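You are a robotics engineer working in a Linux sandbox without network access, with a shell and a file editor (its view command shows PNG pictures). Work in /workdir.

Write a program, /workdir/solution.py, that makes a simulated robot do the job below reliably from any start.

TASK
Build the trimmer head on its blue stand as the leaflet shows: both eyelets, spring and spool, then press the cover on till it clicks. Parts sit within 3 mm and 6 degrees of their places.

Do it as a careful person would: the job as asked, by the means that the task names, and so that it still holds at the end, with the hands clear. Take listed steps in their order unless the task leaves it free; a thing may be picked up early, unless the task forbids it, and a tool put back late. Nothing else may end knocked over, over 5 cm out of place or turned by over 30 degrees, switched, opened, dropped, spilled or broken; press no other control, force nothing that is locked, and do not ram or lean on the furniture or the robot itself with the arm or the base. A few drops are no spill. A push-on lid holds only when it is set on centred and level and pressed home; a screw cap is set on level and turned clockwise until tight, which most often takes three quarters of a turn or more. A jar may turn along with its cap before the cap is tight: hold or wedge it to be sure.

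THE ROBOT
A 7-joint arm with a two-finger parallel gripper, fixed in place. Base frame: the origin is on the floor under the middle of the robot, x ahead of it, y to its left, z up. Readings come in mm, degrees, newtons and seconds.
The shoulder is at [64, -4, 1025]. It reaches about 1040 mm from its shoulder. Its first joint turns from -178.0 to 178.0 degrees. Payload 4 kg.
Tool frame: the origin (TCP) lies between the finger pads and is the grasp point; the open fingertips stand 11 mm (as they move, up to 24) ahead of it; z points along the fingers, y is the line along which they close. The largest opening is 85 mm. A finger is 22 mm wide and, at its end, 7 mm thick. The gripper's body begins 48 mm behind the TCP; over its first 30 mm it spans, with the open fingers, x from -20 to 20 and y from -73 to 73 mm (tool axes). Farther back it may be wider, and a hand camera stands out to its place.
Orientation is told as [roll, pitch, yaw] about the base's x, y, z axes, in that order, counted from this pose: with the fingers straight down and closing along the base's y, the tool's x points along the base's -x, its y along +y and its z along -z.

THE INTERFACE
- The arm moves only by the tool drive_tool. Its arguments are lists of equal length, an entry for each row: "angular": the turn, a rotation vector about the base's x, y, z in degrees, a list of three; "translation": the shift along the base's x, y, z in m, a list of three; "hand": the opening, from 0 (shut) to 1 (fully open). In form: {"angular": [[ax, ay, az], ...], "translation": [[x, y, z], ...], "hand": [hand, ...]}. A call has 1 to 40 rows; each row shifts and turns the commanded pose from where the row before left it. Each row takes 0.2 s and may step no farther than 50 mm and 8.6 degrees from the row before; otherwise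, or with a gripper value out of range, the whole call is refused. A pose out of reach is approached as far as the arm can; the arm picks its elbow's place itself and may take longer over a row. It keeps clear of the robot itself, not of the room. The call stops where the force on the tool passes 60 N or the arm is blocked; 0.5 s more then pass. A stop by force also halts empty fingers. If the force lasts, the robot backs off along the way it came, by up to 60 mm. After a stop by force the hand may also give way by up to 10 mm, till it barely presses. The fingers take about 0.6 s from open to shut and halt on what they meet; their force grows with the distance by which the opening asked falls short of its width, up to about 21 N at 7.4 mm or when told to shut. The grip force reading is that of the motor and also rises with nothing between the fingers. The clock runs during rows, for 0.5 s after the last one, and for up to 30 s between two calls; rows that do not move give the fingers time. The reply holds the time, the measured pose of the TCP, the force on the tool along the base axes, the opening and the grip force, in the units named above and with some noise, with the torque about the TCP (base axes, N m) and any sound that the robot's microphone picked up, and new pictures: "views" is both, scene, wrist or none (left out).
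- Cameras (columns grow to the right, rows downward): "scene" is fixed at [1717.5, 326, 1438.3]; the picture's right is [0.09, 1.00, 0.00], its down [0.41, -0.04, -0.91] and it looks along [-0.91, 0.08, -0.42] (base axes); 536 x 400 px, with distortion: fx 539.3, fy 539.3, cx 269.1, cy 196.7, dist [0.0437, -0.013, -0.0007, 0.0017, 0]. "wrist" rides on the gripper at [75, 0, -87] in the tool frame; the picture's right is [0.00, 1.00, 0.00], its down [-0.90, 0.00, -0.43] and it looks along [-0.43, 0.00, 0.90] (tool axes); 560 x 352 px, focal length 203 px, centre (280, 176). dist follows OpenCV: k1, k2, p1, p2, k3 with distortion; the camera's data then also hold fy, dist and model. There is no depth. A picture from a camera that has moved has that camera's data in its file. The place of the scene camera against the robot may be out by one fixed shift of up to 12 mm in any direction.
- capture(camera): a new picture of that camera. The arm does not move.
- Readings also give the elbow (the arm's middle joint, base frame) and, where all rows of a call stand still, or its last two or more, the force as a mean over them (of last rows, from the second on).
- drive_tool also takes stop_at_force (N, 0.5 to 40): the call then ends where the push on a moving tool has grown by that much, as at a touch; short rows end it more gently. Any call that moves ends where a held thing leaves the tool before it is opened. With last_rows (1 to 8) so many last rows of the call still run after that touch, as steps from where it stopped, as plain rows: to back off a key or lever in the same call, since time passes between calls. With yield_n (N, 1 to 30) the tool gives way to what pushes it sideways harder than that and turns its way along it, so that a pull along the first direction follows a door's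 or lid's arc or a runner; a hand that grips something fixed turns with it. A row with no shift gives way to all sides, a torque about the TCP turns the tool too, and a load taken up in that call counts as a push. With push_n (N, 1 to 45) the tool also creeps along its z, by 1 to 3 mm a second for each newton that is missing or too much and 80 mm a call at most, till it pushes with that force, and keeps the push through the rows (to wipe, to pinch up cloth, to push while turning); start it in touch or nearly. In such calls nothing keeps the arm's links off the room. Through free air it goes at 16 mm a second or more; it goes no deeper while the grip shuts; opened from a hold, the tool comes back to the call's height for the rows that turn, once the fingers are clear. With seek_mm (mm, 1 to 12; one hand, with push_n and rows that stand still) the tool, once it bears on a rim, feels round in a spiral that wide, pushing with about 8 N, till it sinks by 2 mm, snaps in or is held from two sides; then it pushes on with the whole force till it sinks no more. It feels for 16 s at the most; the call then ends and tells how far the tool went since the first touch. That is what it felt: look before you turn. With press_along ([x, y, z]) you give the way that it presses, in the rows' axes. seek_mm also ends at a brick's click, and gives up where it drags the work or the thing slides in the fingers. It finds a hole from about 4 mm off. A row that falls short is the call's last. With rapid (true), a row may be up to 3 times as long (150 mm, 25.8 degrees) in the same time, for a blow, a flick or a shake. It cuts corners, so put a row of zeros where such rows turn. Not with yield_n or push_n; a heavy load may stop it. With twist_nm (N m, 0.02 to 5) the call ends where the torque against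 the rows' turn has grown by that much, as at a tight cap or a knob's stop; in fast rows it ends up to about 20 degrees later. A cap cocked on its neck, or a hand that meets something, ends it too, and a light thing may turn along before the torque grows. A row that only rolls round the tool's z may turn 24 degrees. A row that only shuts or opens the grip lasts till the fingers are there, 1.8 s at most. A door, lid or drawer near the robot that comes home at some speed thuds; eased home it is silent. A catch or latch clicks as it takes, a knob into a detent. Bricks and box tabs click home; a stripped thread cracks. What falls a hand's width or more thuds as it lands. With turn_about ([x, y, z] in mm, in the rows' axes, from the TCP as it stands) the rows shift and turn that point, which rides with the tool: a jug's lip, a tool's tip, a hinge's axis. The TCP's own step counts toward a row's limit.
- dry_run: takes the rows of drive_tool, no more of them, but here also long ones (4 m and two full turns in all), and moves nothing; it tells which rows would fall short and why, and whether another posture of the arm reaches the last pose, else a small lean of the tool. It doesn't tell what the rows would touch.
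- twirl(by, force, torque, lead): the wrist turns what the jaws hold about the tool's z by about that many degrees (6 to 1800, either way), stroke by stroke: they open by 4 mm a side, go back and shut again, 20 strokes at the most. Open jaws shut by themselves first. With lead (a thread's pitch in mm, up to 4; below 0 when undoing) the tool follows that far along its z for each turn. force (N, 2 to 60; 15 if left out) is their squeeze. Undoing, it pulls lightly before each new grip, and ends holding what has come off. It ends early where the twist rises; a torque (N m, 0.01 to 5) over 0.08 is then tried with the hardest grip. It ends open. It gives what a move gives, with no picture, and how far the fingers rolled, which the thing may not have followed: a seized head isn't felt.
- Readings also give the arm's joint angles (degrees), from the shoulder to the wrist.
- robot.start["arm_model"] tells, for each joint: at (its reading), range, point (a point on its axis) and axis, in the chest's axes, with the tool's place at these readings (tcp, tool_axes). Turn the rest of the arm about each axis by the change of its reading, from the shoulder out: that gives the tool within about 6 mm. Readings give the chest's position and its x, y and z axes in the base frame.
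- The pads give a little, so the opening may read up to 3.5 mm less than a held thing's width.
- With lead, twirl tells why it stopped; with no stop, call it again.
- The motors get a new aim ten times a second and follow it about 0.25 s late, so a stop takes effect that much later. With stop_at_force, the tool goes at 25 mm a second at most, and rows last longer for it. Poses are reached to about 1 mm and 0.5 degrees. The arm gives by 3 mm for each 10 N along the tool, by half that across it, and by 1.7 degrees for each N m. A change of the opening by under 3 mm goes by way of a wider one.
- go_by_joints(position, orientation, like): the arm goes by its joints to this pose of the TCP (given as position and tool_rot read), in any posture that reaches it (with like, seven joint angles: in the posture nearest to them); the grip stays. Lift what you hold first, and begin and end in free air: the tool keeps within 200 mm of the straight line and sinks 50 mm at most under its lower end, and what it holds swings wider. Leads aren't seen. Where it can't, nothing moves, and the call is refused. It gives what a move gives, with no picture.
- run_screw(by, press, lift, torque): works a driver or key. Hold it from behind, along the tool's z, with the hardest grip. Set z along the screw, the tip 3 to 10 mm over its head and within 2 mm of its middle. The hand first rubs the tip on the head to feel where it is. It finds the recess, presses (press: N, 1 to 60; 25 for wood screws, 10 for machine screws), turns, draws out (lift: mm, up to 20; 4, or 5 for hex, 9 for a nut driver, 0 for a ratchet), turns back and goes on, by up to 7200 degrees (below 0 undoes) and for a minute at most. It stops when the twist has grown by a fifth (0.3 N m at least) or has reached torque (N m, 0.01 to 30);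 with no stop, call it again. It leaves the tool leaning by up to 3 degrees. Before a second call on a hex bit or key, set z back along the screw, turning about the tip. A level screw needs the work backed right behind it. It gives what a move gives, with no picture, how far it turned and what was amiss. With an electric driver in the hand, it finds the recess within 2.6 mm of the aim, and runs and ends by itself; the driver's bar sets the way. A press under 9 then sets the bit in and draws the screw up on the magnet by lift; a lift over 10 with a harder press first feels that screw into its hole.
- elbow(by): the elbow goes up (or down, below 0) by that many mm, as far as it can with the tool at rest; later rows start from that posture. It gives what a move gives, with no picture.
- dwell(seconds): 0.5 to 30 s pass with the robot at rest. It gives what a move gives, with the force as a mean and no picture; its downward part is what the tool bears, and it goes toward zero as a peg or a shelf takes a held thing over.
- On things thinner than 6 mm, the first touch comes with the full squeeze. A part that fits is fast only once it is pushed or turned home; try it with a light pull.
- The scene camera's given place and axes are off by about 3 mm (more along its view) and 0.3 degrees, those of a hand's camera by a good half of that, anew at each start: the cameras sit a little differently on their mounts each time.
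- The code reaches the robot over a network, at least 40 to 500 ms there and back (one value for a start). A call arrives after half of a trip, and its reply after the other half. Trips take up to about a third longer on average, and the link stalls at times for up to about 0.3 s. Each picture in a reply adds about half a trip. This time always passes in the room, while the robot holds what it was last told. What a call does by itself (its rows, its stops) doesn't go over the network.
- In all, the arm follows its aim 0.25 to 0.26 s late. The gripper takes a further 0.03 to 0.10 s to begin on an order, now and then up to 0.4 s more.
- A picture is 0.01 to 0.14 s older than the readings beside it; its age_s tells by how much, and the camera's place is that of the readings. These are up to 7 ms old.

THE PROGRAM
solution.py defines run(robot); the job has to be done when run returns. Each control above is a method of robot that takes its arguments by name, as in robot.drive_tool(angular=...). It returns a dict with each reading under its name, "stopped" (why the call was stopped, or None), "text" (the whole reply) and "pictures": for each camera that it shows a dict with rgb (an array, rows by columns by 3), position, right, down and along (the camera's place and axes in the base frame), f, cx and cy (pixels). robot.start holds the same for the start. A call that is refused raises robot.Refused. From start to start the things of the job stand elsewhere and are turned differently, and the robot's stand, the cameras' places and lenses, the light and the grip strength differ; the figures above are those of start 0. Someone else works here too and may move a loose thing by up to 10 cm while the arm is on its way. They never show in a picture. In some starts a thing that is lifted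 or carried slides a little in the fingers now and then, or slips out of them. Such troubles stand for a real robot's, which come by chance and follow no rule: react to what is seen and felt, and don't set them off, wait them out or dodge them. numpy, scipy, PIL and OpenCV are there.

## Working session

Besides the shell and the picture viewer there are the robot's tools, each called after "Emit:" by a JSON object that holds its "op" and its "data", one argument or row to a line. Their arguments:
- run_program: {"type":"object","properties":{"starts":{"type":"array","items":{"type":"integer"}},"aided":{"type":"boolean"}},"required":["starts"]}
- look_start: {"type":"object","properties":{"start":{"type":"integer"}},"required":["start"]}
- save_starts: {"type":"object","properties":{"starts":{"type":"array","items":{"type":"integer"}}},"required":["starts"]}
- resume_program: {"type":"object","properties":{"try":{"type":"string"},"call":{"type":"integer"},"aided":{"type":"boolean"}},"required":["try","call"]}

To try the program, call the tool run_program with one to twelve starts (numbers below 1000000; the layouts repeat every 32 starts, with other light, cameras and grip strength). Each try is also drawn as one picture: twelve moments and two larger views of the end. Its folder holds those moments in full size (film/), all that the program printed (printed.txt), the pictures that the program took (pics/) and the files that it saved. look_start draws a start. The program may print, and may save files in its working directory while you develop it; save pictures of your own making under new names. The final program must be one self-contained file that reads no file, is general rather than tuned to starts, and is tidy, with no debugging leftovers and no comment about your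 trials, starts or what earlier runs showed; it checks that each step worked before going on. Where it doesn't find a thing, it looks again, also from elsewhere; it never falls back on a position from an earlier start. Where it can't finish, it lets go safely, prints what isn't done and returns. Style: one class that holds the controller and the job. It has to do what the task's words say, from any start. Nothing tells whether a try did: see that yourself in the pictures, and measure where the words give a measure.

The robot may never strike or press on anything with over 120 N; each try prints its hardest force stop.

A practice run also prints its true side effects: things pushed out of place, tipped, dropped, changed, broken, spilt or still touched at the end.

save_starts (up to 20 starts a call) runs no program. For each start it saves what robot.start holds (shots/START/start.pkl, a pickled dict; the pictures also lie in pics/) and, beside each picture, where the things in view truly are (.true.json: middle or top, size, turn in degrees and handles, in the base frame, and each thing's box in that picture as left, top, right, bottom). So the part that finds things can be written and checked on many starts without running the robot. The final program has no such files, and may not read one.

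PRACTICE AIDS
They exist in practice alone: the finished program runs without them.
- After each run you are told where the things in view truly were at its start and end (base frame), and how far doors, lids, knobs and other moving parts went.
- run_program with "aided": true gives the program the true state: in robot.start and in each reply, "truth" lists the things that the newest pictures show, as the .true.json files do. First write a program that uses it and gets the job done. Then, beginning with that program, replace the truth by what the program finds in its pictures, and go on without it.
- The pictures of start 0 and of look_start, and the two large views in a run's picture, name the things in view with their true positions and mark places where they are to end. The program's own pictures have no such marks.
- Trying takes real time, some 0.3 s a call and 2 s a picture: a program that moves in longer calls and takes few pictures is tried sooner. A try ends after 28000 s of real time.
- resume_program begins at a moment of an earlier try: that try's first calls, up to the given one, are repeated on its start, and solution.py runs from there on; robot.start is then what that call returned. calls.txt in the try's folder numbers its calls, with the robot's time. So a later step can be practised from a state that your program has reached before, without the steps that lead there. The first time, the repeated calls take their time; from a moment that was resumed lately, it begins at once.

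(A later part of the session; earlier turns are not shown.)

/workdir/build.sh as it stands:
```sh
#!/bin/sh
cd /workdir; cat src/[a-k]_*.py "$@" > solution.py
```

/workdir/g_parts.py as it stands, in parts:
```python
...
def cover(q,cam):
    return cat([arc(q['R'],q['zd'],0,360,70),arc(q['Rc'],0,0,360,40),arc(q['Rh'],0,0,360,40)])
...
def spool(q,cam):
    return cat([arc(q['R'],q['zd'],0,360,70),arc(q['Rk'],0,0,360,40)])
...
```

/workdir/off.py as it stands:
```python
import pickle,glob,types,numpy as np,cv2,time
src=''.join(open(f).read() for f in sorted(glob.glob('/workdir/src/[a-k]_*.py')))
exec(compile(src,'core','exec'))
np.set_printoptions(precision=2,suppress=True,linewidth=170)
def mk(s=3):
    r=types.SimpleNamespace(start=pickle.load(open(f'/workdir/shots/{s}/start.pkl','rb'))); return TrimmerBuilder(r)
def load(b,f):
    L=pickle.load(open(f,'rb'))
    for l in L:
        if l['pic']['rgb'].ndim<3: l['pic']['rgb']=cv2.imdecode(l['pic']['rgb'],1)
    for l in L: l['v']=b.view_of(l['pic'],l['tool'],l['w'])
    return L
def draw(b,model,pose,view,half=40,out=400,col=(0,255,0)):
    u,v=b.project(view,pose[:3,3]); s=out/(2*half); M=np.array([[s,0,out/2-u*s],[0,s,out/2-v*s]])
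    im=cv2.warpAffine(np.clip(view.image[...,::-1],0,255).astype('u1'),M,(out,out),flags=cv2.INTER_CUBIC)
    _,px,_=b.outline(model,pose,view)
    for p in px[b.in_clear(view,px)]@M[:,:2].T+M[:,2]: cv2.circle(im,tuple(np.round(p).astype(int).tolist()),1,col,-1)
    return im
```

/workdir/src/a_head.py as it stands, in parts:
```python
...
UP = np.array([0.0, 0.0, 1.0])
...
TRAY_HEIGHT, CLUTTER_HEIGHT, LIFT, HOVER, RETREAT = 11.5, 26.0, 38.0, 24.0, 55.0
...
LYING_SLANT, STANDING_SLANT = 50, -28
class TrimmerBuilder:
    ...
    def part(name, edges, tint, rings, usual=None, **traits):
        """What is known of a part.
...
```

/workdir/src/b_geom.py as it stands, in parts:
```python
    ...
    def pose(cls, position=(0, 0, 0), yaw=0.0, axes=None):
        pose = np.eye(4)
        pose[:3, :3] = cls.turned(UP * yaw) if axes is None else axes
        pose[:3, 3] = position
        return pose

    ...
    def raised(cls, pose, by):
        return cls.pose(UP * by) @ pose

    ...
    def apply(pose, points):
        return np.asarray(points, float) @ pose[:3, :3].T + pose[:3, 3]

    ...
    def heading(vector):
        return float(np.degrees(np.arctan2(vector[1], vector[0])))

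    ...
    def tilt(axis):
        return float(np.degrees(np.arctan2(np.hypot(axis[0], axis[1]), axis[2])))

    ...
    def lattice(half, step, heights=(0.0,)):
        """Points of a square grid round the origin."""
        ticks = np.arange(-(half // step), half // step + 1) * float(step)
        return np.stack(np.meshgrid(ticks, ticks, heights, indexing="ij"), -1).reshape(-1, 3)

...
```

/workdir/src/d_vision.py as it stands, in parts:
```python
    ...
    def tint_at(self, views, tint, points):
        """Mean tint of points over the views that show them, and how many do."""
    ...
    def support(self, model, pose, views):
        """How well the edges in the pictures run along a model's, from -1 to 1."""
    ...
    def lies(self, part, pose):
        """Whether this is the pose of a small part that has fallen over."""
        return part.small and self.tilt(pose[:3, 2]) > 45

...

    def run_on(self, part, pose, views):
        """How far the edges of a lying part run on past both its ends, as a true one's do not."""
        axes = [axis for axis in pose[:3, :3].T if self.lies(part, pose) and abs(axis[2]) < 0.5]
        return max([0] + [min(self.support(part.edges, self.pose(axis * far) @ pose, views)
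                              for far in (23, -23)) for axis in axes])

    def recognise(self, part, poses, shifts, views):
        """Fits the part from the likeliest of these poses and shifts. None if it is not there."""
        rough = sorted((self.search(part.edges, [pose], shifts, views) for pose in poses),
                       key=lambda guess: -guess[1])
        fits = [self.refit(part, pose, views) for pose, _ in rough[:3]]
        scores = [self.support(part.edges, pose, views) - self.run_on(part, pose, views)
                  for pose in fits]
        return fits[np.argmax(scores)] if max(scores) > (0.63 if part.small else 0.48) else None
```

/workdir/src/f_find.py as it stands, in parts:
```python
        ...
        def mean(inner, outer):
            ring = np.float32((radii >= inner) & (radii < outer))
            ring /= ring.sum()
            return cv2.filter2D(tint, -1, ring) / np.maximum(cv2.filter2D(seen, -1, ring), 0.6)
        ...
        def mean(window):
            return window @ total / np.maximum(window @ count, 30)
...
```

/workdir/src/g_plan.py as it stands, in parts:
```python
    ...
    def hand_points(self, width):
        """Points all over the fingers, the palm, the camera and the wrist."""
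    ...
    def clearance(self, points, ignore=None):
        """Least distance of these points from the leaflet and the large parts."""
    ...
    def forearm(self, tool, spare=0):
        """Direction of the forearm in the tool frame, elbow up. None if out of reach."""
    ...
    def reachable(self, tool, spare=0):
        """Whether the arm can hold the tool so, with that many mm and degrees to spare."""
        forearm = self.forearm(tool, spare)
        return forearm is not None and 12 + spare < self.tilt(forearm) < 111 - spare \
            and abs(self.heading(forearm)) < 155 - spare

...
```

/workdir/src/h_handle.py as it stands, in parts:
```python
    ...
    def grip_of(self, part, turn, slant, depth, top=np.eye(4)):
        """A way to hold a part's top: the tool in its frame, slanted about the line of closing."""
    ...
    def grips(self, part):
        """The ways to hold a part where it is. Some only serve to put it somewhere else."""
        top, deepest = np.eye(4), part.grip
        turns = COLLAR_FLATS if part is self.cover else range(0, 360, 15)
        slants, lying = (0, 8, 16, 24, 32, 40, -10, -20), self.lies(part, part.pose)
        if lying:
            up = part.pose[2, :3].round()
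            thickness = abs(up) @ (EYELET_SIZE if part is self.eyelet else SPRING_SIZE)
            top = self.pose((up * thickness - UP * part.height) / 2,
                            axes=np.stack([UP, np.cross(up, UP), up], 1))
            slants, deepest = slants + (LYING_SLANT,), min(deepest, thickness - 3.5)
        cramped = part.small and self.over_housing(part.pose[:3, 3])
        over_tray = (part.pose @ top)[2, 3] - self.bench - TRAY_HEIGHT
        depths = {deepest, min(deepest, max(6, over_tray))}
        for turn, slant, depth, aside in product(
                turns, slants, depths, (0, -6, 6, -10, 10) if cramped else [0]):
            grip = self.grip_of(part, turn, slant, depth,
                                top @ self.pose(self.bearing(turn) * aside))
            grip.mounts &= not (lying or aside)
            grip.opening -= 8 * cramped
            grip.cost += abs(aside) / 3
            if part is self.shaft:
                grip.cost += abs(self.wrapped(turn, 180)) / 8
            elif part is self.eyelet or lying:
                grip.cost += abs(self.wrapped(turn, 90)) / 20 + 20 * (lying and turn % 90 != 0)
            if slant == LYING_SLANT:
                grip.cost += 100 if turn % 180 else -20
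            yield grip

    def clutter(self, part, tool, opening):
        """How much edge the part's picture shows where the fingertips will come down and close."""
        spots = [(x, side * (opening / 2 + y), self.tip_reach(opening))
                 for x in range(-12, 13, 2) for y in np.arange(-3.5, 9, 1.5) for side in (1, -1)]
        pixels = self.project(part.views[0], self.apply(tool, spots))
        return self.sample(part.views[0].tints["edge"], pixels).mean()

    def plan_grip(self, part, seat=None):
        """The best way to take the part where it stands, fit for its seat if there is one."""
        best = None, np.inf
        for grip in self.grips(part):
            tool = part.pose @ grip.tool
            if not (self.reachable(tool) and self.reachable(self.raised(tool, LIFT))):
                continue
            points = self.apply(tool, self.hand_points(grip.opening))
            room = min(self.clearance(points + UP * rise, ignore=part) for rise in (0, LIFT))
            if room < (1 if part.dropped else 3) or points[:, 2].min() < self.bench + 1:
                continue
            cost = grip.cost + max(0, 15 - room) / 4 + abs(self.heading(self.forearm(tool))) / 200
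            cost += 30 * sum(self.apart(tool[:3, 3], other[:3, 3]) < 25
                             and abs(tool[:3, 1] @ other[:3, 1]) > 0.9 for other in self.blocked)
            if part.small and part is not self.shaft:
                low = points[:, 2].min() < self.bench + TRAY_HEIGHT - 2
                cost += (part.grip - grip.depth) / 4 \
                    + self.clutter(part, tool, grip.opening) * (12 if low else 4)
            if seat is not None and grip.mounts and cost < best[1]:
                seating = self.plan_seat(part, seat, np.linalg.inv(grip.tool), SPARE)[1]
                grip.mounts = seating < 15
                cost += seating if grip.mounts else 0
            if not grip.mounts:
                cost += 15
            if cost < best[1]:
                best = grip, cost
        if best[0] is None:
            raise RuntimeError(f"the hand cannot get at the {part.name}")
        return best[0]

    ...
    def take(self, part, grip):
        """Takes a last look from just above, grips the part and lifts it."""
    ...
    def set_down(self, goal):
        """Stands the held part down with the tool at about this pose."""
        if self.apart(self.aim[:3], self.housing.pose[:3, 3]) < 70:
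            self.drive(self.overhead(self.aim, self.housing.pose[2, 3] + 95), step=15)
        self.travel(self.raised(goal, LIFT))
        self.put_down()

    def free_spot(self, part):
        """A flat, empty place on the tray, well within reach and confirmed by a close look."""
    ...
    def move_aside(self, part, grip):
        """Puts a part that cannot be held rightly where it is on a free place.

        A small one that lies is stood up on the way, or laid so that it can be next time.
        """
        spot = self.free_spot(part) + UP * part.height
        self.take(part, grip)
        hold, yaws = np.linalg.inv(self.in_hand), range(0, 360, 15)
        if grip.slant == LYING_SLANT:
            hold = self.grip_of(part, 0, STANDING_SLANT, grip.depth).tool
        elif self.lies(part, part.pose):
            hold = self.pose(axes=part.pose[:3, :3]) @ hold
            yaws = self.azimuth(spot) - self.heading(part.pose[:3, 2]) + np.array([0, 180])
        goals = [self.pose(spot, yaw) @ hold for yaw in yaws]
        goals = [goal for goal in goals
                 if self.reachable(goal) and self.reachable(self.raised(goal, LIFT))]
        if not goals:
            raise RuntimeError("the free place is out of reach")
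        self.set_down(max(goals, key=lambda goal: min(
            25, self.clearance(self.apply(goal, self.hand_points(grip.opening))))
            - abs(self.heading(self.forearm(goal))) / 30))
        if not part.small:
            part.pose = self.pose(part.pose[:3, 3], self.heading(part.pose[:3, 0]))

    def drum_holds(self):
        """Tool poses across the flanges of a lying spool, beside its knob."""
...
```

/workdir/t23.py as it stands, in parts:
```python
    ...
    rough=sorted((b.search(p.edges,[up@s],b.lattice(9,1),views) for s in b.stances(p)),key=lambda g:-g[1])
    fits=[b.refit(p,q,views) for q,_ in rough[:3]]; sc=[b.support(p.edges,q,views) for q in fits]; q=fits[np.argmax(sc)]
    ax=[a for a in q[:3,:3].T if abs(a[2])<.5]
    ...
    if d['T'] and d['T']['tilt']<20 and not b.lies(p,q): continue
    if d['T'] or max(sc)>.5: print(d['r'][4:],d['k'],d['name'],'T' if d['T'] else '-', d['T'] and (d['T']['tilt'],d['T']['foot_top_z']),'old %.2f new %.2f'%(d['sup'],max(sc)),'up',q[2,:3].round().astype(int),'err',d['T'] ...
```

```bash
cd /workdir; f(){ grep "DROP\|take\|release\|Setb\|inspect $2\|stop" runs/040_start$1/trace.txt | sed 's/\[ */[/g; s/  */ /g; s/^ //; s/ c[0-9]* / /; s/stopped in row \([0-9]*\): the force on the tool changed.*/touch r\1/; s/ rel .*//' | cut -c1-125; }; f 5 eyelet | head -42; echo; f 27 "[es]" | awk '/DROP/{f=1} f' | grep -v "sup 0.[0-4]" | head -50
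```

```text
#21 inspect eyelet sup 0.88 [703. 256.8 820.5] y39.3 t0.0 ERR [-0. 0.8 2.5] yaw 0.3 tilt0
#21 take eyelet slant 0 turn 90 d11 True [703. 256.8 820.5] y39.3 t0.0 ERR [-0. 0.8 2.5] yaw 0.3 tilt0
Setback: the eyelet is no longer where it was.
#29 inspect eyelet sup 0.01 [695. 247.8 820.7] y110.0 t0.0 ERR [19. -57.2 2.7] yaw 71.0 tilt0
#34 inspect eyelet sup 0.87 [676.1 305.4 820.7] y39.0 t0.0 ERR [0.1 0.4 2.7] yaw -0.0 tilt0
#34 take eyelet slant 0 turn 90 d8 True [676.1 305.4 820.7] y39.0 t0.0 ERR [0.1 0.4 2.7] yaw -0.0 tilt0
#35 stop [676.7 304.9 847.5] F [0.0, 0.0, -0.3] w 25.0 touch r3
Setback: the fingers met something beside the eyelet.
#42 inspect eyelet sup 0.88 [676.2 305.7 820.9] y39.2 t0.0 ERR [0.2 0.7 2.9] yaw 0.2 tilt0
#47 take eyelet slant 0 turn 180 d11 False [676.2 305.7 820.9] y39.2 t0.0 ERR [0.2 0.7 2.9] yaw 0.2 tilt0
#48 stop [615.9 105.8 837.2] F [-0.2, -0.6, 1.0] w 20.2 touch r23
#48 release [616.2 105.9 823.2] y15.5 t0.4 ERR [1.2 0.9 1.2] yaw 0.5 tilt1 F [-0.2, -0.6, 1.0]
#49 inspect eyelet sup 0.88 [615.8 106.2 821.1] y14.9 t0.0 ERR [0.8 1.2 -0.9] yaw -0.1 tilt0
#49 take eyelet slant 0 turn 90 d11 True [615.8 106.2 821.1] y14.9 t0.0 ERR [0.8 1.2 -0.9] yaw -0.1 tilt0
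#50 DROP eyelet way
Setback: the eyelet slipped out of the fingers.
#59 inspect eyelet sup 0.25 [603. 140.9 807.7] y140.0 t90.0 ERR [-55.6 41.7 -1.3] yaw -45.0 tilt90
#60 inspect eyelet sup 0.31 [563.9 312.2 855.6] y-168.8 t90.0 ERR [-51.4 96.4 46.6] yaw 4.2 tilt0
#65 inspect eyelet sup 0.97 [657.3 97. 807.4] y150.0 t90.0 ERR [0.4 0.2 -1.6] yaw -35.0 tilt90
#70 take eyelet slant 90 turn 90 d6 False [657.3 96.9 807.4] y160.0 t90.0 ERR [0.4 0.1 -1.6] yaw -25.0 tilt90
#71 stop [618. 101. 831.3] F [-0.7, -0.6, 0.4] w 17.8 touch r29
#71 release [619.6 105.3 807.9] y25.9 t89.9 ERR [-7.2 3.7 -1.1] yaw -26.1 tilt90 F [-0.7, -0.6, 0.4]
#72 inspect eyelet sup 0.97 [609.6 104. 807.4] y160.0 t90.0 ERR [0.1 1. -1.6] yaw -64.0 tilt90
#77 take eyelet slant 90 turn 90 d6 False [609.6 104. 807.4] y160.0 t90.0 ERR [0.1 1. -1.6] yaw -64.0 tilt90
#78 stop [701.7 30.2 835.4] F [0.3, -0.1, 0.8] w 17.5 touch r27
#78 release [701.8 29.5 811.5] y137.6 t90.2 ERR [-9.2 -1.9 2.5] yaw -84.4 tilt90 F [0.3, -0.1, 0.8]
#79 inspect eyelet sup 0.96 [710.9 31.9 807.9] y0.0 t90.0 ERR [-0.1 0.6 -1.1] yaw -40.0 tilt90
#84 take eyelet slant 90 turn 90 d6 False [710.8 32.2 808.1] y10.0 t90.0 ERR [-0.1 0.6 -0.9] yaw -30.0 tilt90
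#85 stop [624.4 100.5 832.8] F [0.5, -0.5, 0.1] w 17.7 touch r27
#85 release [624.5 99.5 809.3] y-98.5 t89.9 ERR [9.4 0. 0.3] yaw -38.5 tilt90 F [0.5, -0.5, 0.1]
#86 inspect eyelet sup 0.96 [634.5 103.1 807.9] y10.0 t90.0 ERR [0.6 0.5 -1.1] yaw -34.0 tilt90
#91 take eyelet slant 90 turn 90 d6 False [634.5 103.1 807.9] y10.0 t90.0 ERR [0.6 0.5 -1.1] yaw -34.0 tilt90
#92 stop [689.7 34.7 832.7] F [-0.2, -0.7, 0.2] w 20.2 touch r28
#92 release [698.8 35.3 809.4] y-30.4 t89.7 ERR [0.8 -0.3 0.4] yaw -16.4 tilt90 F [-0.2, -0.7, 0.2]
Setback: the eyelet cannot be held rightly.
#101 inspect eyelet sup 0.96 [698.6 36.2 807.8] y0.0 t90.0 ERR [0.6 0.7 -1.2] yaw -41.0 tilt90
#106 take eyelet slant 90 turn -90 d6 False [698.6 36.2 807.8] y0.0 t90.0 ERR [0.6 0.7 -1.2] yaw -41.0 tilt90
#107 stop [619.1 104.2 833.6] F [-0.6, -0.2, 0.7] w 17.6 touch r28
#107 release [619.1 104.4 809.7] y100.8 t90.0 ERR [8.9 1.1 0.7] yaw -3.2 tilt90 F [-0.6, -0.2, 0.7]
#108 inspect eyelet sup 0.96 [627.9 108. 808.1] y10.0 t90.0 ERR [0.1 1.3 -0.9] yaw -34.0 tilt90
#113 take eyelet slant 90 turn 90 d6 False [627.9 108. 808.1] y10.0 t90.0 ERR [0.1 1.3 -0.9] yaw -34.0 tilt90
#114 stop [709.1 13.5 832.6] F [-0.5, 0.5, -0.2] w 20.2 touch r27

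#22 DROP eyelet lift
Setback: the eyelet slipped out of the fingers.
#31 inspect eyelet sup 0.89 [675.3 238.3 819.6] y76.5 t0.0 ERR [-0.7 -0.7 -2.4] yaw -0.5 tilt0
#31 take eyelet slant 0 turn 90 d8 True [675.3 238.3 819.6] y76.5 t0.0 ERR [-0.7 -0.7 -2.4] yaw -0.5 tilt0
Setback: the fingers did not close on the eyelet.
#45 inspect eyelet sup 0.91 [598.7 236.3 820.1] y81.8 t0.0 ERR [-0.3 -0.7 -1.9] yaw 0.8 tilt0
#45 take eyelet slant 0 turn 90 d11 True [598.7 236.3 820.1] y81.8 t0.0 ERR [-0.3 -0.7 -1.9] yaw 0.8 tilt0
#47 stop [447.5 364.4 894.8] F [0.9, -0.4, 0.9] w 9.9 touch r18
#47 release [447.7 364.6 881.3] y133.3 t0.3 ERR [-0.3 -0.4 -0.7] yaw 0.3 tilt1 F [0.9, -0.4, 0.9]
#58 inspect eyelet sup 0.92 [712. 272.8 820.3] y90.3 t0.0 ERR [-1. -1.2 -1.7] yaw -0.7 tilt0
#58 take eyelet slant 0 turn 90 d11 True [712. 272.8 820.3] y90.3 t0.0 ERR [-1. -1.2 -1.7] yaw -0.7 tilt0
#60 stop [377. 440.5 895. ] F [0.3, -0.6, 0.3] w 10.1 touch r19
#60 release [376.8 440.4 881.1] y133.4 t0.3 ERR [-0.3 -0.6 -0.9] yaw 0.4 tilt0 F [0.3, -0.6, 0.3]
#63 inspect spring sup 0.97 [673.4 52.1 823.9] y0.0 t0.0 ERR [-0.6 -0.9 1.9] yaw -1.0 tilt0
#63 take spring slant 0 turn 180 d12 True [673.4 52.1 823.9] y0.0 t0.0 ERR [-0.6 -0.9 1.9] yaw -1.0 tilt0
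#64 DROP spring way
Setback: the spring slipped out of the fingers.
#91 inspect spring sup 0.81 [965.9 186. 812.5] y50.0 t90.0 ERR [393.8 -86.4 -2.5] yaw 79.0 tilt90
#96 take spring slant 109 turn 46 d12 False [964.5 186.9 812.6] y60.0 t90.0 ERR [393.9 -86.5 -2.4] yaw 89.0 tilt90
#97 stop [943.8 177.8 837.5] F [0.2, -0.4, -0.3] w 36.1 touch r6
Setback: the fingers did not close on the spring.
#104 inspect spring sup 0.80 [973.8 179.3 812.6] y60.0 t90.0 ERR [403.4 -94.3 -2.4] yaw 89.0 tilt90
#109 take spring slant 109 turn 46 d12 False [973.8 179.3 812.6] y60.0 t90.0 ERR [403.4 -94.3 -2.4] yaw 89.0 tilt90
Setback: the fingers did not close on the spring.
#117 inspect spring sup 0.73 [984.1 170.7 812.6] y50.0 t90.0 ERR [411.9 -101.6 -2.4] yaw 79.0 tilt90
#122 take spring slant 124 turn 31 d12 False [984.1 170.7 812.6] y50.0 t90.0 ERR [411.9 -101.6 -2.4] yaw 79.0 tilt90
Setback: the fingers did not close on the spring.
#130 inspect spring sup 0.59 [994.9 160.6 813.2] y40.0 t90.0 ERR [421.7 -110.7 -1.8] yaw 69.0 tilt90
#148 inspect spring sup 0.63 [715.5 565.9 813.4] y40.0 t90.0 ERR [142.3 294.5 -1.6] yaw 69.0 tilt90
#149 inspect spring sup 0.61 [569.9 273.4 812.7] y60.0 t90.0 ERR [-0.4 -0.3 -2.3] yaw 89.0 tilt90
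#155 inspect spring sup 0.62 [789.1 409.5 823.9] y0.0 t0.0 ERR [224.1 145.5 -2.1] yaw 29.0 tilt90
Setback: the spring is not in sight.
```

```bash
cd /workdir; sed -i "s/if d\['name'\]=='spring' and d\['tilt'\]>45 and (d\['T'\] or d\['sup'\]>.55) or .*/if d['name']=='spring' and d['tilt']>45 and (d['T'] or d['sup']>.55):/" t22.py; python t22.py 039 040; python t23.py | grep -v "eyelet T"; cat > t25.py <<'E'
from off import *
b=mk(); L=load(b,'runs/040_start5/log.pkl')
for k in(73,80,87):
    l=L[k]; b.camera_fix=l['fix']; b.bench=l['bench']; b.board=l['board']
    for n in('housing','spool','cover','eyelet'): getattr(b,n).pose=l['poses'].get(n)
    p=b.eyelet; p.views=[L[k-1]['v']]; print(p.pose[:3,3],p.pose[:3,2],b.spool.pose[:3,3],b.cover.pose[:3,3])
    for g in b.grips(p):
        if g.cost<0:
            t=p.pose@g.tool; pts=b.apply(t,b.hand_points(g.opening)); f=b.forearm(t)
            print(t[:3,2],g.depth,b.reachable(t),b.reachable(b.raised(t,LIFT)),f is not None and (round(b.tilt(f)),round(b.heading(f))),'room %.1f low %.1f clut %.2f'%(b.clearance(pts,p),pts[:,2].min()-b.bench,b.clutter(p,t,g.opening)))
E
python t25.py
```

```text
164
start11 59 eyelet - None old 0.28 new 0.51 up [-1  0  0] err None [ 0.41  0.43  0.02 -0.01] shiny 0.04
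start11 60 eyelet - None old 0.26 new 0.51 up [-1  0  0] err None [ 0.41  0.42  0.03 -0.01] shiny 0.04
start11 109 eyelet - None old 0.78 new 0.61 up [-1  0  0] err None [0.44 0.55 0.03 0.11] shiny 0.04
start11 122 eyelet - None old 0.74 new 0.61 up [-1  0  0] err None [0.45 0.13 0.12 0.09] shiny 0.04
start14 86 spring T (90, [800.0, 821.0]) old 0.41 new 0.78 up [-1  0  0] err [ 0.37 -0.68  2.09] [-0.    0.02  0.    0.05] shiny 0.50
start14 92 spring T (90, [800.0, 821.0]) old 0.78 new 0.78 up [-1  0  0] err [ 1.54 -0.99  1.36] [0.   0.01 0.06 0.03] shiny 0.47
start14 99 spring T (90, [804.0, 825.0]) old 0.70 new 0.69 up [-1  0  0] err [ 1.14 -0.46 -1.52] [-0.03 -0.03 -0.02  0.1 ] shiny 0.57
start14 106 spring T (180, [804.0, 826.0]) old 0.92 new 0.92 up [0 0 1] err [ 0.11 -0.71 -1.16] [0.09 0.01 0.03 0.06] shiny 0.06
start5 94 spring - None old 0.68 new 0.67 up [-1  0  0] err None [ 0.37  0.39 -0.35  0.  ] shiny 0.20
start5 113 spring - None old 0.81 new 0.81 up [-1  0  0] err None [0.81 0.64 0.37 0.06] shiny 0.19
start5 126 spring - None old 0.68 new 0.65 up [-1  0  0] err None [0.31 0.5  0.24 0.06] shiny 0.18
start5 139 spring - None old 0.73 new 0.75 up [-1  0  0] err None [ 0.51  0.47  0.42 -0.09] shiny 0.29
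start8 38 eyelet - None old 0.52 new 0.74 up [-1  0  0] err None [0.39 0.53 0.   0.  ] shiny 0.07
start11 72 spring T (90, [797.0, 825.0]) old 0.70 new 0.73 up [-1  0  0] err [-1.66  0.35  1.93] [0.   0.   0.01 0.02] shiny 0.43
start27 79 spring T (90, [801.0, 829.0]) old 0.49 new 0.48 up [-1  0  0] err [ 0.53 -3.46 -2.98] [-0.08 -0.02  0.07  0.02] shiny 0.48
start27 91 spring - None old 0.81 new 0.78 up [-1  0  0] err None [0.29 0.03 0.62 0.42] shiny 0.24
start27 104 spring - None old 0.80 new 0.77 up [-1  0  0] err None [-0.17  0.35  0.65  0.38] shiny 0.25
start27 117 spring - None old 0.73 new 0.71 up [-1  0  0] err None [-0.19  0.44  0.55  0.37] shiny 0.28
start27 130 spring - None old 0.59 new 0.71 up [-1  0  0] err None [-0.2   0.49  0.58  0.49] shiny 0.27
start27 148 spring - None old 0.63 new 0.61 up [-1  0  0] err None [-0.02  0.46 -0.    0.08] shiny 0.29
start27 149 spring T (90, [801.0, 829.0]) old 0.61 new 0.59 up [-1  0  0] err [-0.54 -0.53 -2.05] [-0.17 -0.04  0.04  0.07] shiny 0.53
start27 151 spring - None old 0.43 new 0.74 up [-1  0  0] err None [0.02 0.67 0.37 0.33] shiny 0.32
start27 155 spring - None old 0.62 new 0.62 up [0 0 1] err None [-0.14 -0.32 -0.17 -0.23] shiny 0.13
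start28 45 eyelet - None old 0.38 new 0.59 up [0 1 0] err None [0.58 0.57 0.47 0.13] shiny 0.42
[609.59 103.96 807.42] [-0.94  0.33  0.  ] [723.06 116.16 863.72] [813.1   -5.9  842.28]
[ 0.72 -0.26 -0.64] 6.5 False True (42, -163) room 44.1 low 4.7 clut 0.15
[ 0.72 -0.26 -0.64] 6 False True (42, -163) room 44.1 low 5.2 clut 0.15
[-0.72  0.26 -0.64] 6.5 False False False room -9.8 low 4.7 clut 0.16
[-0.72  0.26 -0.64] 6 False False False room -9.3 low 5.2 clut 0.16
[710.85  32.2  808.08] [1.   0.07 0.  ] [723.06 116.16 863.72] [813.1   -5.9  842.28]
[-0.76 -0.05 -0.64] 6.5 False False False room -6.6 low 5.3 clut 0.08
[-0.76 -0.05 -0.64] 6 False False False room -6.6 low 5.8 clut 0.08
[ 0.76  0.05 -0.64] 6.5 False False (32, 179) room 14.5 low 5.3 clut 0.09
[ 0.76  0.05 -0.64] 6 False False (32, 179) room 14.5 low 5.8 clut 0.09
[634.46 103.06 807.93] [0.98 0.18 0.  ] [723.06 116.16 863.72] [813.1   -5.9  842.28]
[-0.75 -0.14 -0.64] 6.5 False False False room -21.9 low 5.2 clut 0.11
[-0.75 -0.14 -0.64] 6 False False False room -21.9 low 5.7 clut 0.10
[ 0.75  0.14 -0.64] 6.5 False False (43, 180) room 46.5 low 5.2 clut 0.11
[ 0.75  0.14 -0.64] 6 False False (43, 180) room 46.5 low 5.7 clut 0.11
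```

View /workdir/v/a.png

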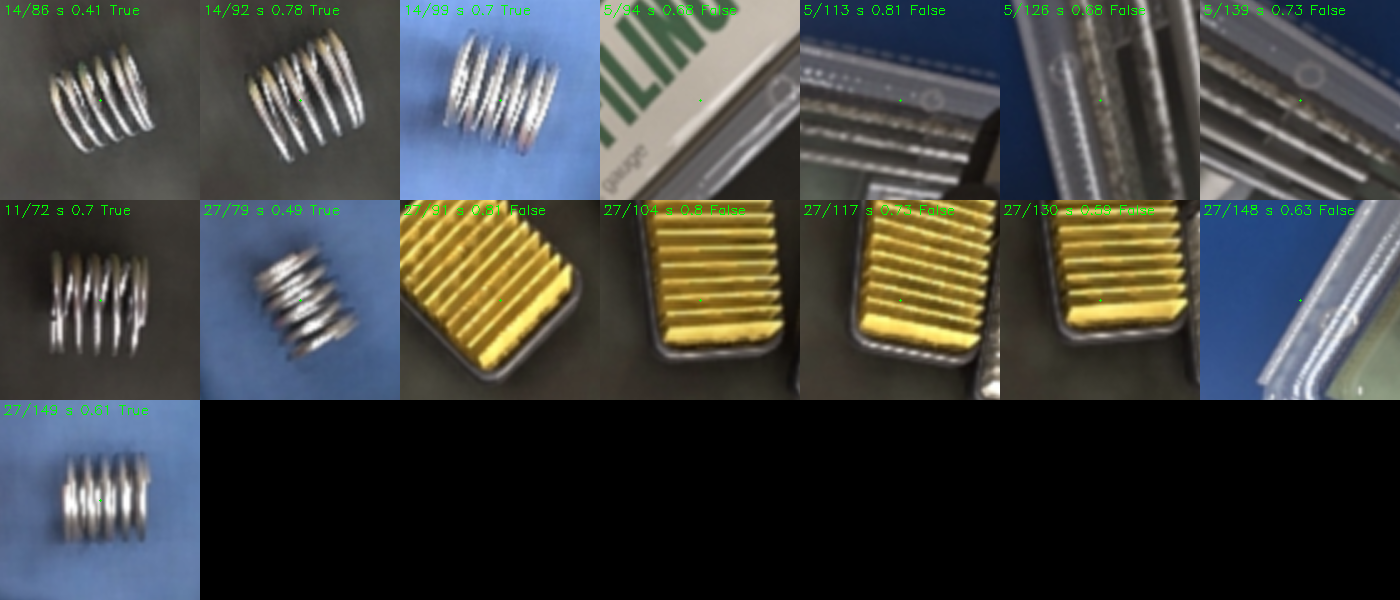

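```bash
cd /workdir; python - <<'E'
def sub(p,a,b):
    s=open(p).read(); assert s.count(a)==1,(p,a,s.count(a)); open(p,'w').write(s.replace(a,b))
def between(p,a,b,new):
    s=open(p).read(); i=s.index(a); j=s.index(b,i); open(p,'w').write(s[:i]+new+s[j:])
between('src/d_vision.py','    def run_on','    def recognise','''    def doubt(self, part, pose, views):
        """What speaks against a lying part: edges that run on past its ends, or a dull middle."""
        if not self.lies(part, pose):
            return 0.0
        run_on = max(np.mean([self.support(part.edges, self.pose(axis * far) @ pose, views)
                              for far in (23, -23)])
                     for axis in pose[:3, :3].T if abs(axis[2]) < 0.5)
        middle = self.apply(pose, -UP * part.height / 2) + self.lattice(7, 1)
        return max(run_on, 0) + 0.3 - min(self.tint_at(views, "shiny", middle)[0].mean(), 0.5)

''')
sub('src/d_vision.py','self.run_on(','self.doubt(')
sub('src/f_find.py','self.run_on(','self.doubt(')
between('src/h_handle.py','    def plan_grip','            cost = grip.cost +','''    def grip_room(self, part, tool, opening):
        """Room for the open hand round a part at this pose; very little if out of reach."""
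        if not (self.reachable(tool) and self.reachable(self.raised(tool, LIFT))):
            return -20.0
        points = self.apply(tool, self.hand_points(opening))
        if points[:, 2].min() < self.bench + 1:
            return -20.0
        return min(self.clearance(points + UP * rise, ignore=part) for rise in (0, LIFT))

    def plan_grip(self, part, seat=None):
        """The best way to take the part where it stands, fit for its seat if there is one."""
        best = None, np.inf
        for grip in self.grips(part):
            tool = part.pose @ grip.tool
            room = self.grip_room(part, tool, grip.opening)
            if room < (1 if part.small and part.dropped else 3):
                continue
''')
sub('src/h_handle.py','''                low = points[:, 2].min() < self.bench + TRAY_HEIGHT - 2
''','''                lowest = self.apply(tool, self.hand_points(grip.opening))[:, 2].min()
                low = lowest < self.bench + TRAY_HEIGHT - 2
''')
between('src/h_handle.py','        spot = self.free_spot(part) + UP * part.height','        if not part.small:\n            part.pose = self.pose(part.pose[:3, 3], self.heading','''        spot = self.free_spot(part) + UP * part.height
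        next_grips = [way for way in self.grips(part) if way.slant == LYING_SLANT]
        self.take(part, grip)
        hold = np.linalg.inv(self.in_hand)
        if grip.slant == LYING_SLANT:
            hold, next_grips = self.grip_of(part, 0, STANDING_SLANT, grip.depth).tool, []
        elif next_grips:
            hold = self.pose(axes=part.pose[:3, :3]) @ hold

        def merit(goal):
            later = max([0] + [self.grip_room(part, goal @ self.in_hand @ way.tool, way.opening)
                               for way in next_grips])
            return min(self.grip_room(part, goal, grip.opening), 25) + min(later, 25) \\
                - abs(self.heading(self.forearm(goal))) / 30
        goals = [self.pose(spot, yaw) @ hold for yaw in range(0, 360, 15)]
        goals = [goal for goal in goals if self.grip_room(part, goal, grip.opening) > -20]
        if not goals:
            raise RuntimeError("the free place is out of reach")
        self.set_down(max(goals, key=merit))
''')
sub('src/h_handle.py','''            grip = self.grip_of(part, turn, slant, depth,
''','''            if slant == LYING_SLANT and turn % 180:
                continue
            grip = self.grip_of(part, turn, slant, depth,
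''')
sub('src/h_handle.py','''            if slant == LYING_SLANT:
                grip.cost += 100 if turn % 180 else -20
''','')
sub('src/h_handle.py','''            grip.cost += abs(aside) / 3
''','''            grip.cost += abs(aside) / 3 - 20 * (slant == LYING_SLANT)
''')
s=open('src/dev.py').read().replace("run_on","doubt"); open('src/dev.py','w').write(s)
s=open('t23.py').read().replace("sc=[b.support(p.edges,q,views) for","sc=[b.support(p.edges,q,views)-b.doubt(p,q,views) for").replace("np.array(cont).ravel(), ","").replace("max(sc)>.5:","max(sc)>.4:"); open('t23.py','w').write(s)
E
python t23.py | cut -d' ' -f1-4,8- | cut -c1-110;  awk 'length>100{print FILENAME": "FNR}' src/[a-k]_*.py
```

```text
start11 37 eyelet T old 0.29 new 0.92 up [0 1 0] err [-0.53 -0.36  0.76] shiny 0.33
start11 43 eyelet T old 0.55 new 0.99 up [0 1 0] err [-0.6 -0.3  1.1] shiny 0.38
start11 65 eyelet - new 0.43 up [0 0 1] err None shiny 0.29
start11 85 eyelet T old 0.63 new 0.87 up [0 1 0] err [-0.48 -0.2   1.19] shiny 0.27
start11 92 eyelet T old 0.61 new 0.84 up [0 1 0] err [-0.92  0.17 -2.71] shiny 0.34
start11 101 eyelet T old 0.57 new 0.72 up [0 1 0] err [-1.06  0.38 -2.48] shiny 0.28
start14 51 eyelet T old 0.77 new 1.11 up [-1  0  0] err [ 1.12 -0.33  1.16] shiny 0.87
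start14 86 spring T old 0.41 new 0.95 up [-1  0  0] err [ 0.37 -0.68  2.09] shiny 0.50
start14 92 spring T old 0.78 new 0.91 up [-1  0  0] err [ 1.54 -0.99  1.36] shiny 0.47
start14 99 spring T old 0.70 new 0.85 up [-1  0  0] err [ 1.14 -0.46 -1.52] shiny 0.57
start14 106 spring T old 0.92 new 0.92 up [0 0 1] err [ 0.11 -0.71 -1.16] shiny 0.06
start3 37 eyelet T old 0.89 new 1.14 up [-1  0  0] err [-0.48  0.79  1.5 ] shiny 0.86
start3 44 eyelet T old 0.74 new 1.01 up [-1  0  0] err [-0.57  0.68 -2.45] shiny 0.80
start3 51 eyelet T old 0.74 new 1.04 up [-1  0  0] err [-0.59  1.13 -2.06] shiny 0.83
start8 39 eyelet T old 0.63 new 0.70 up [0 1 0] err [0.76 0.68 1.83] shiny 0.29
start8 52 eyelet T old 0.82 new 0.89 up [0 1 0] err [1.26 1.01 1.44] shiny 0.53
start8 65 eyelet T old 0.72 new 0.65 up [0 1 0] err [1.15 1.06 1.71] shiny 0.31
start8 78 eyelet T old 0.65 new 0.91 up [0 1 0] err [1.06 0.92 1.42] shiny 0.51
start11 72 spring T old 0.70 new 0.84 up [-1  0  0] err [-1.66  0.35  1.93] shiny 0.43
start27 79 spring T old 0.49 new 0.63 up [-1  0  0] err [-0.12 -1.17 -2.92] shiny 0.51
start27 136 spring - new 0.41 up [-1  0  0] err None shiny 0.65
start27 149 spring T old 0.61 new 0.73 up [-1  0  0] err [-0.54 -0.53 -2.05] shiny 0.53
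start27 151 spring - new 0.41 up [-1  0  0] err None shiny 0.32
start27 155 spring - new 0.62 up [0 0 1] err None shiny 0.13
start28 45 eyelet - new 0.41 up [0 1 0] err None shiny 0.45
start5 65 eyelet T old 0.97 new 1.05 up [-1  0  0] err [ 0.45  0.15 -1.62] shiny 0.63
start5 72 eyelet T old 0.97 new 1.03 up [-1  0  0] err [ 0.09  0.97 -1.51] shiny 0.86
start5 79 eyelet T old 0.96 new 1.06 up [-1  0  0] err [-0.13  0.62 -0.95] shiny 0.78
start5 86 eyelet T old 0.96 new 1.06 up [-1  0  0] err [ 0.62  0.46 -1.11] shiny 0.79
start5 101 eyelet T old 0.96 new 1.06 up [-1  0  0] err [ 0.58  0.72 -1.19] shiny 0.76
start5 108 eyelet T old 0.96 new 1.06 up [-1  0  0] err [ 0.07  1.37 -0.8 ] shiny 0.80
start5 115 eyelet T old 0.96 new 1.05 up [-1  0  0] err [-0.14  0.9  -1.3 ] shiny 0.73
start5 122 eyelet T old 0.96 new 1.05 up [-1  0  0] err [ 0.63  0.76 -0.87] shiny 0.74
```

```bash
cd /workdir; python - <<'E'
import re,glob,numpy as np
for name in('eyelet','spring'):
    T=[];F=[]
    for f in glob.glob('runs/0[2-4]*/trace.txt'):
        for m in re.finditer(r'#(\d+) c\d+ inspect %s sup (\S+) \[[^\]]*\] y\S+ t0.0 ERR \[([^\]]*)\] yaw \S+ tilt(\d+)'%name,open(f).read()):
            e=np.array(m[3].split(),float); (T if np.hypot(*e[:2])<4 and int(m[4])<10 else F).append((float(m[2]),f[5:-10],int(m[1])))
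    print(name,len(T),sorted(T)[:9],'\n F',len(F),sorted(F)[-8:])
E
cat src/dev.py src/exp9.py > /tmp/devx.py; ./build.sh /tmp/devx.py; python -c "import solution"
```

```text
eyelet 146 [(0.75, '026_start8', 21), (0.76, '040_start8', 21), (0.77, '039_start8', 21), (0.82, '025_start142', 26), (0.83, '020_start98', 21), (0.83, '020_start99', 26), (0.83, '025_start204', 21), (0.84, '020_start104', 21), (0.84, '033_start271', 21)] 
 F 33 [(0.34, '039_start11', 66), (0.35, '039_start11', 64), (0.36, '033_start256', 27), (0.36, '040_start28', 21), (0.38, '040_start28', 45), (0.43, '040_start28', 46), (0.44, '039_start11', 65), (0.5, '034_start289', 26)]
spring 63 [(0.85, '038_start30', 40), (0.87, '026_start8', 44), (0.87, '026_start9', 32), (0.88, '020_start103', 53), (0.88, '040_start11', 79), (0.9, '033_start263', 31), (0.9, '034_start296', 54), (0.9, '040_start24', 67), (0.9, '040_start8', 66)] 
 F 23 [(0.28, '034_start296', 34), (0.28, '040_start27', 156), (0.3, '040_start27', 137), (0.3, '040_start27', 154), (0.31, '040_start27', 153), (0.32, '040_start27', 138), (0.62, '040_start27', 155), (0.92, '039_start14', 106)]
```

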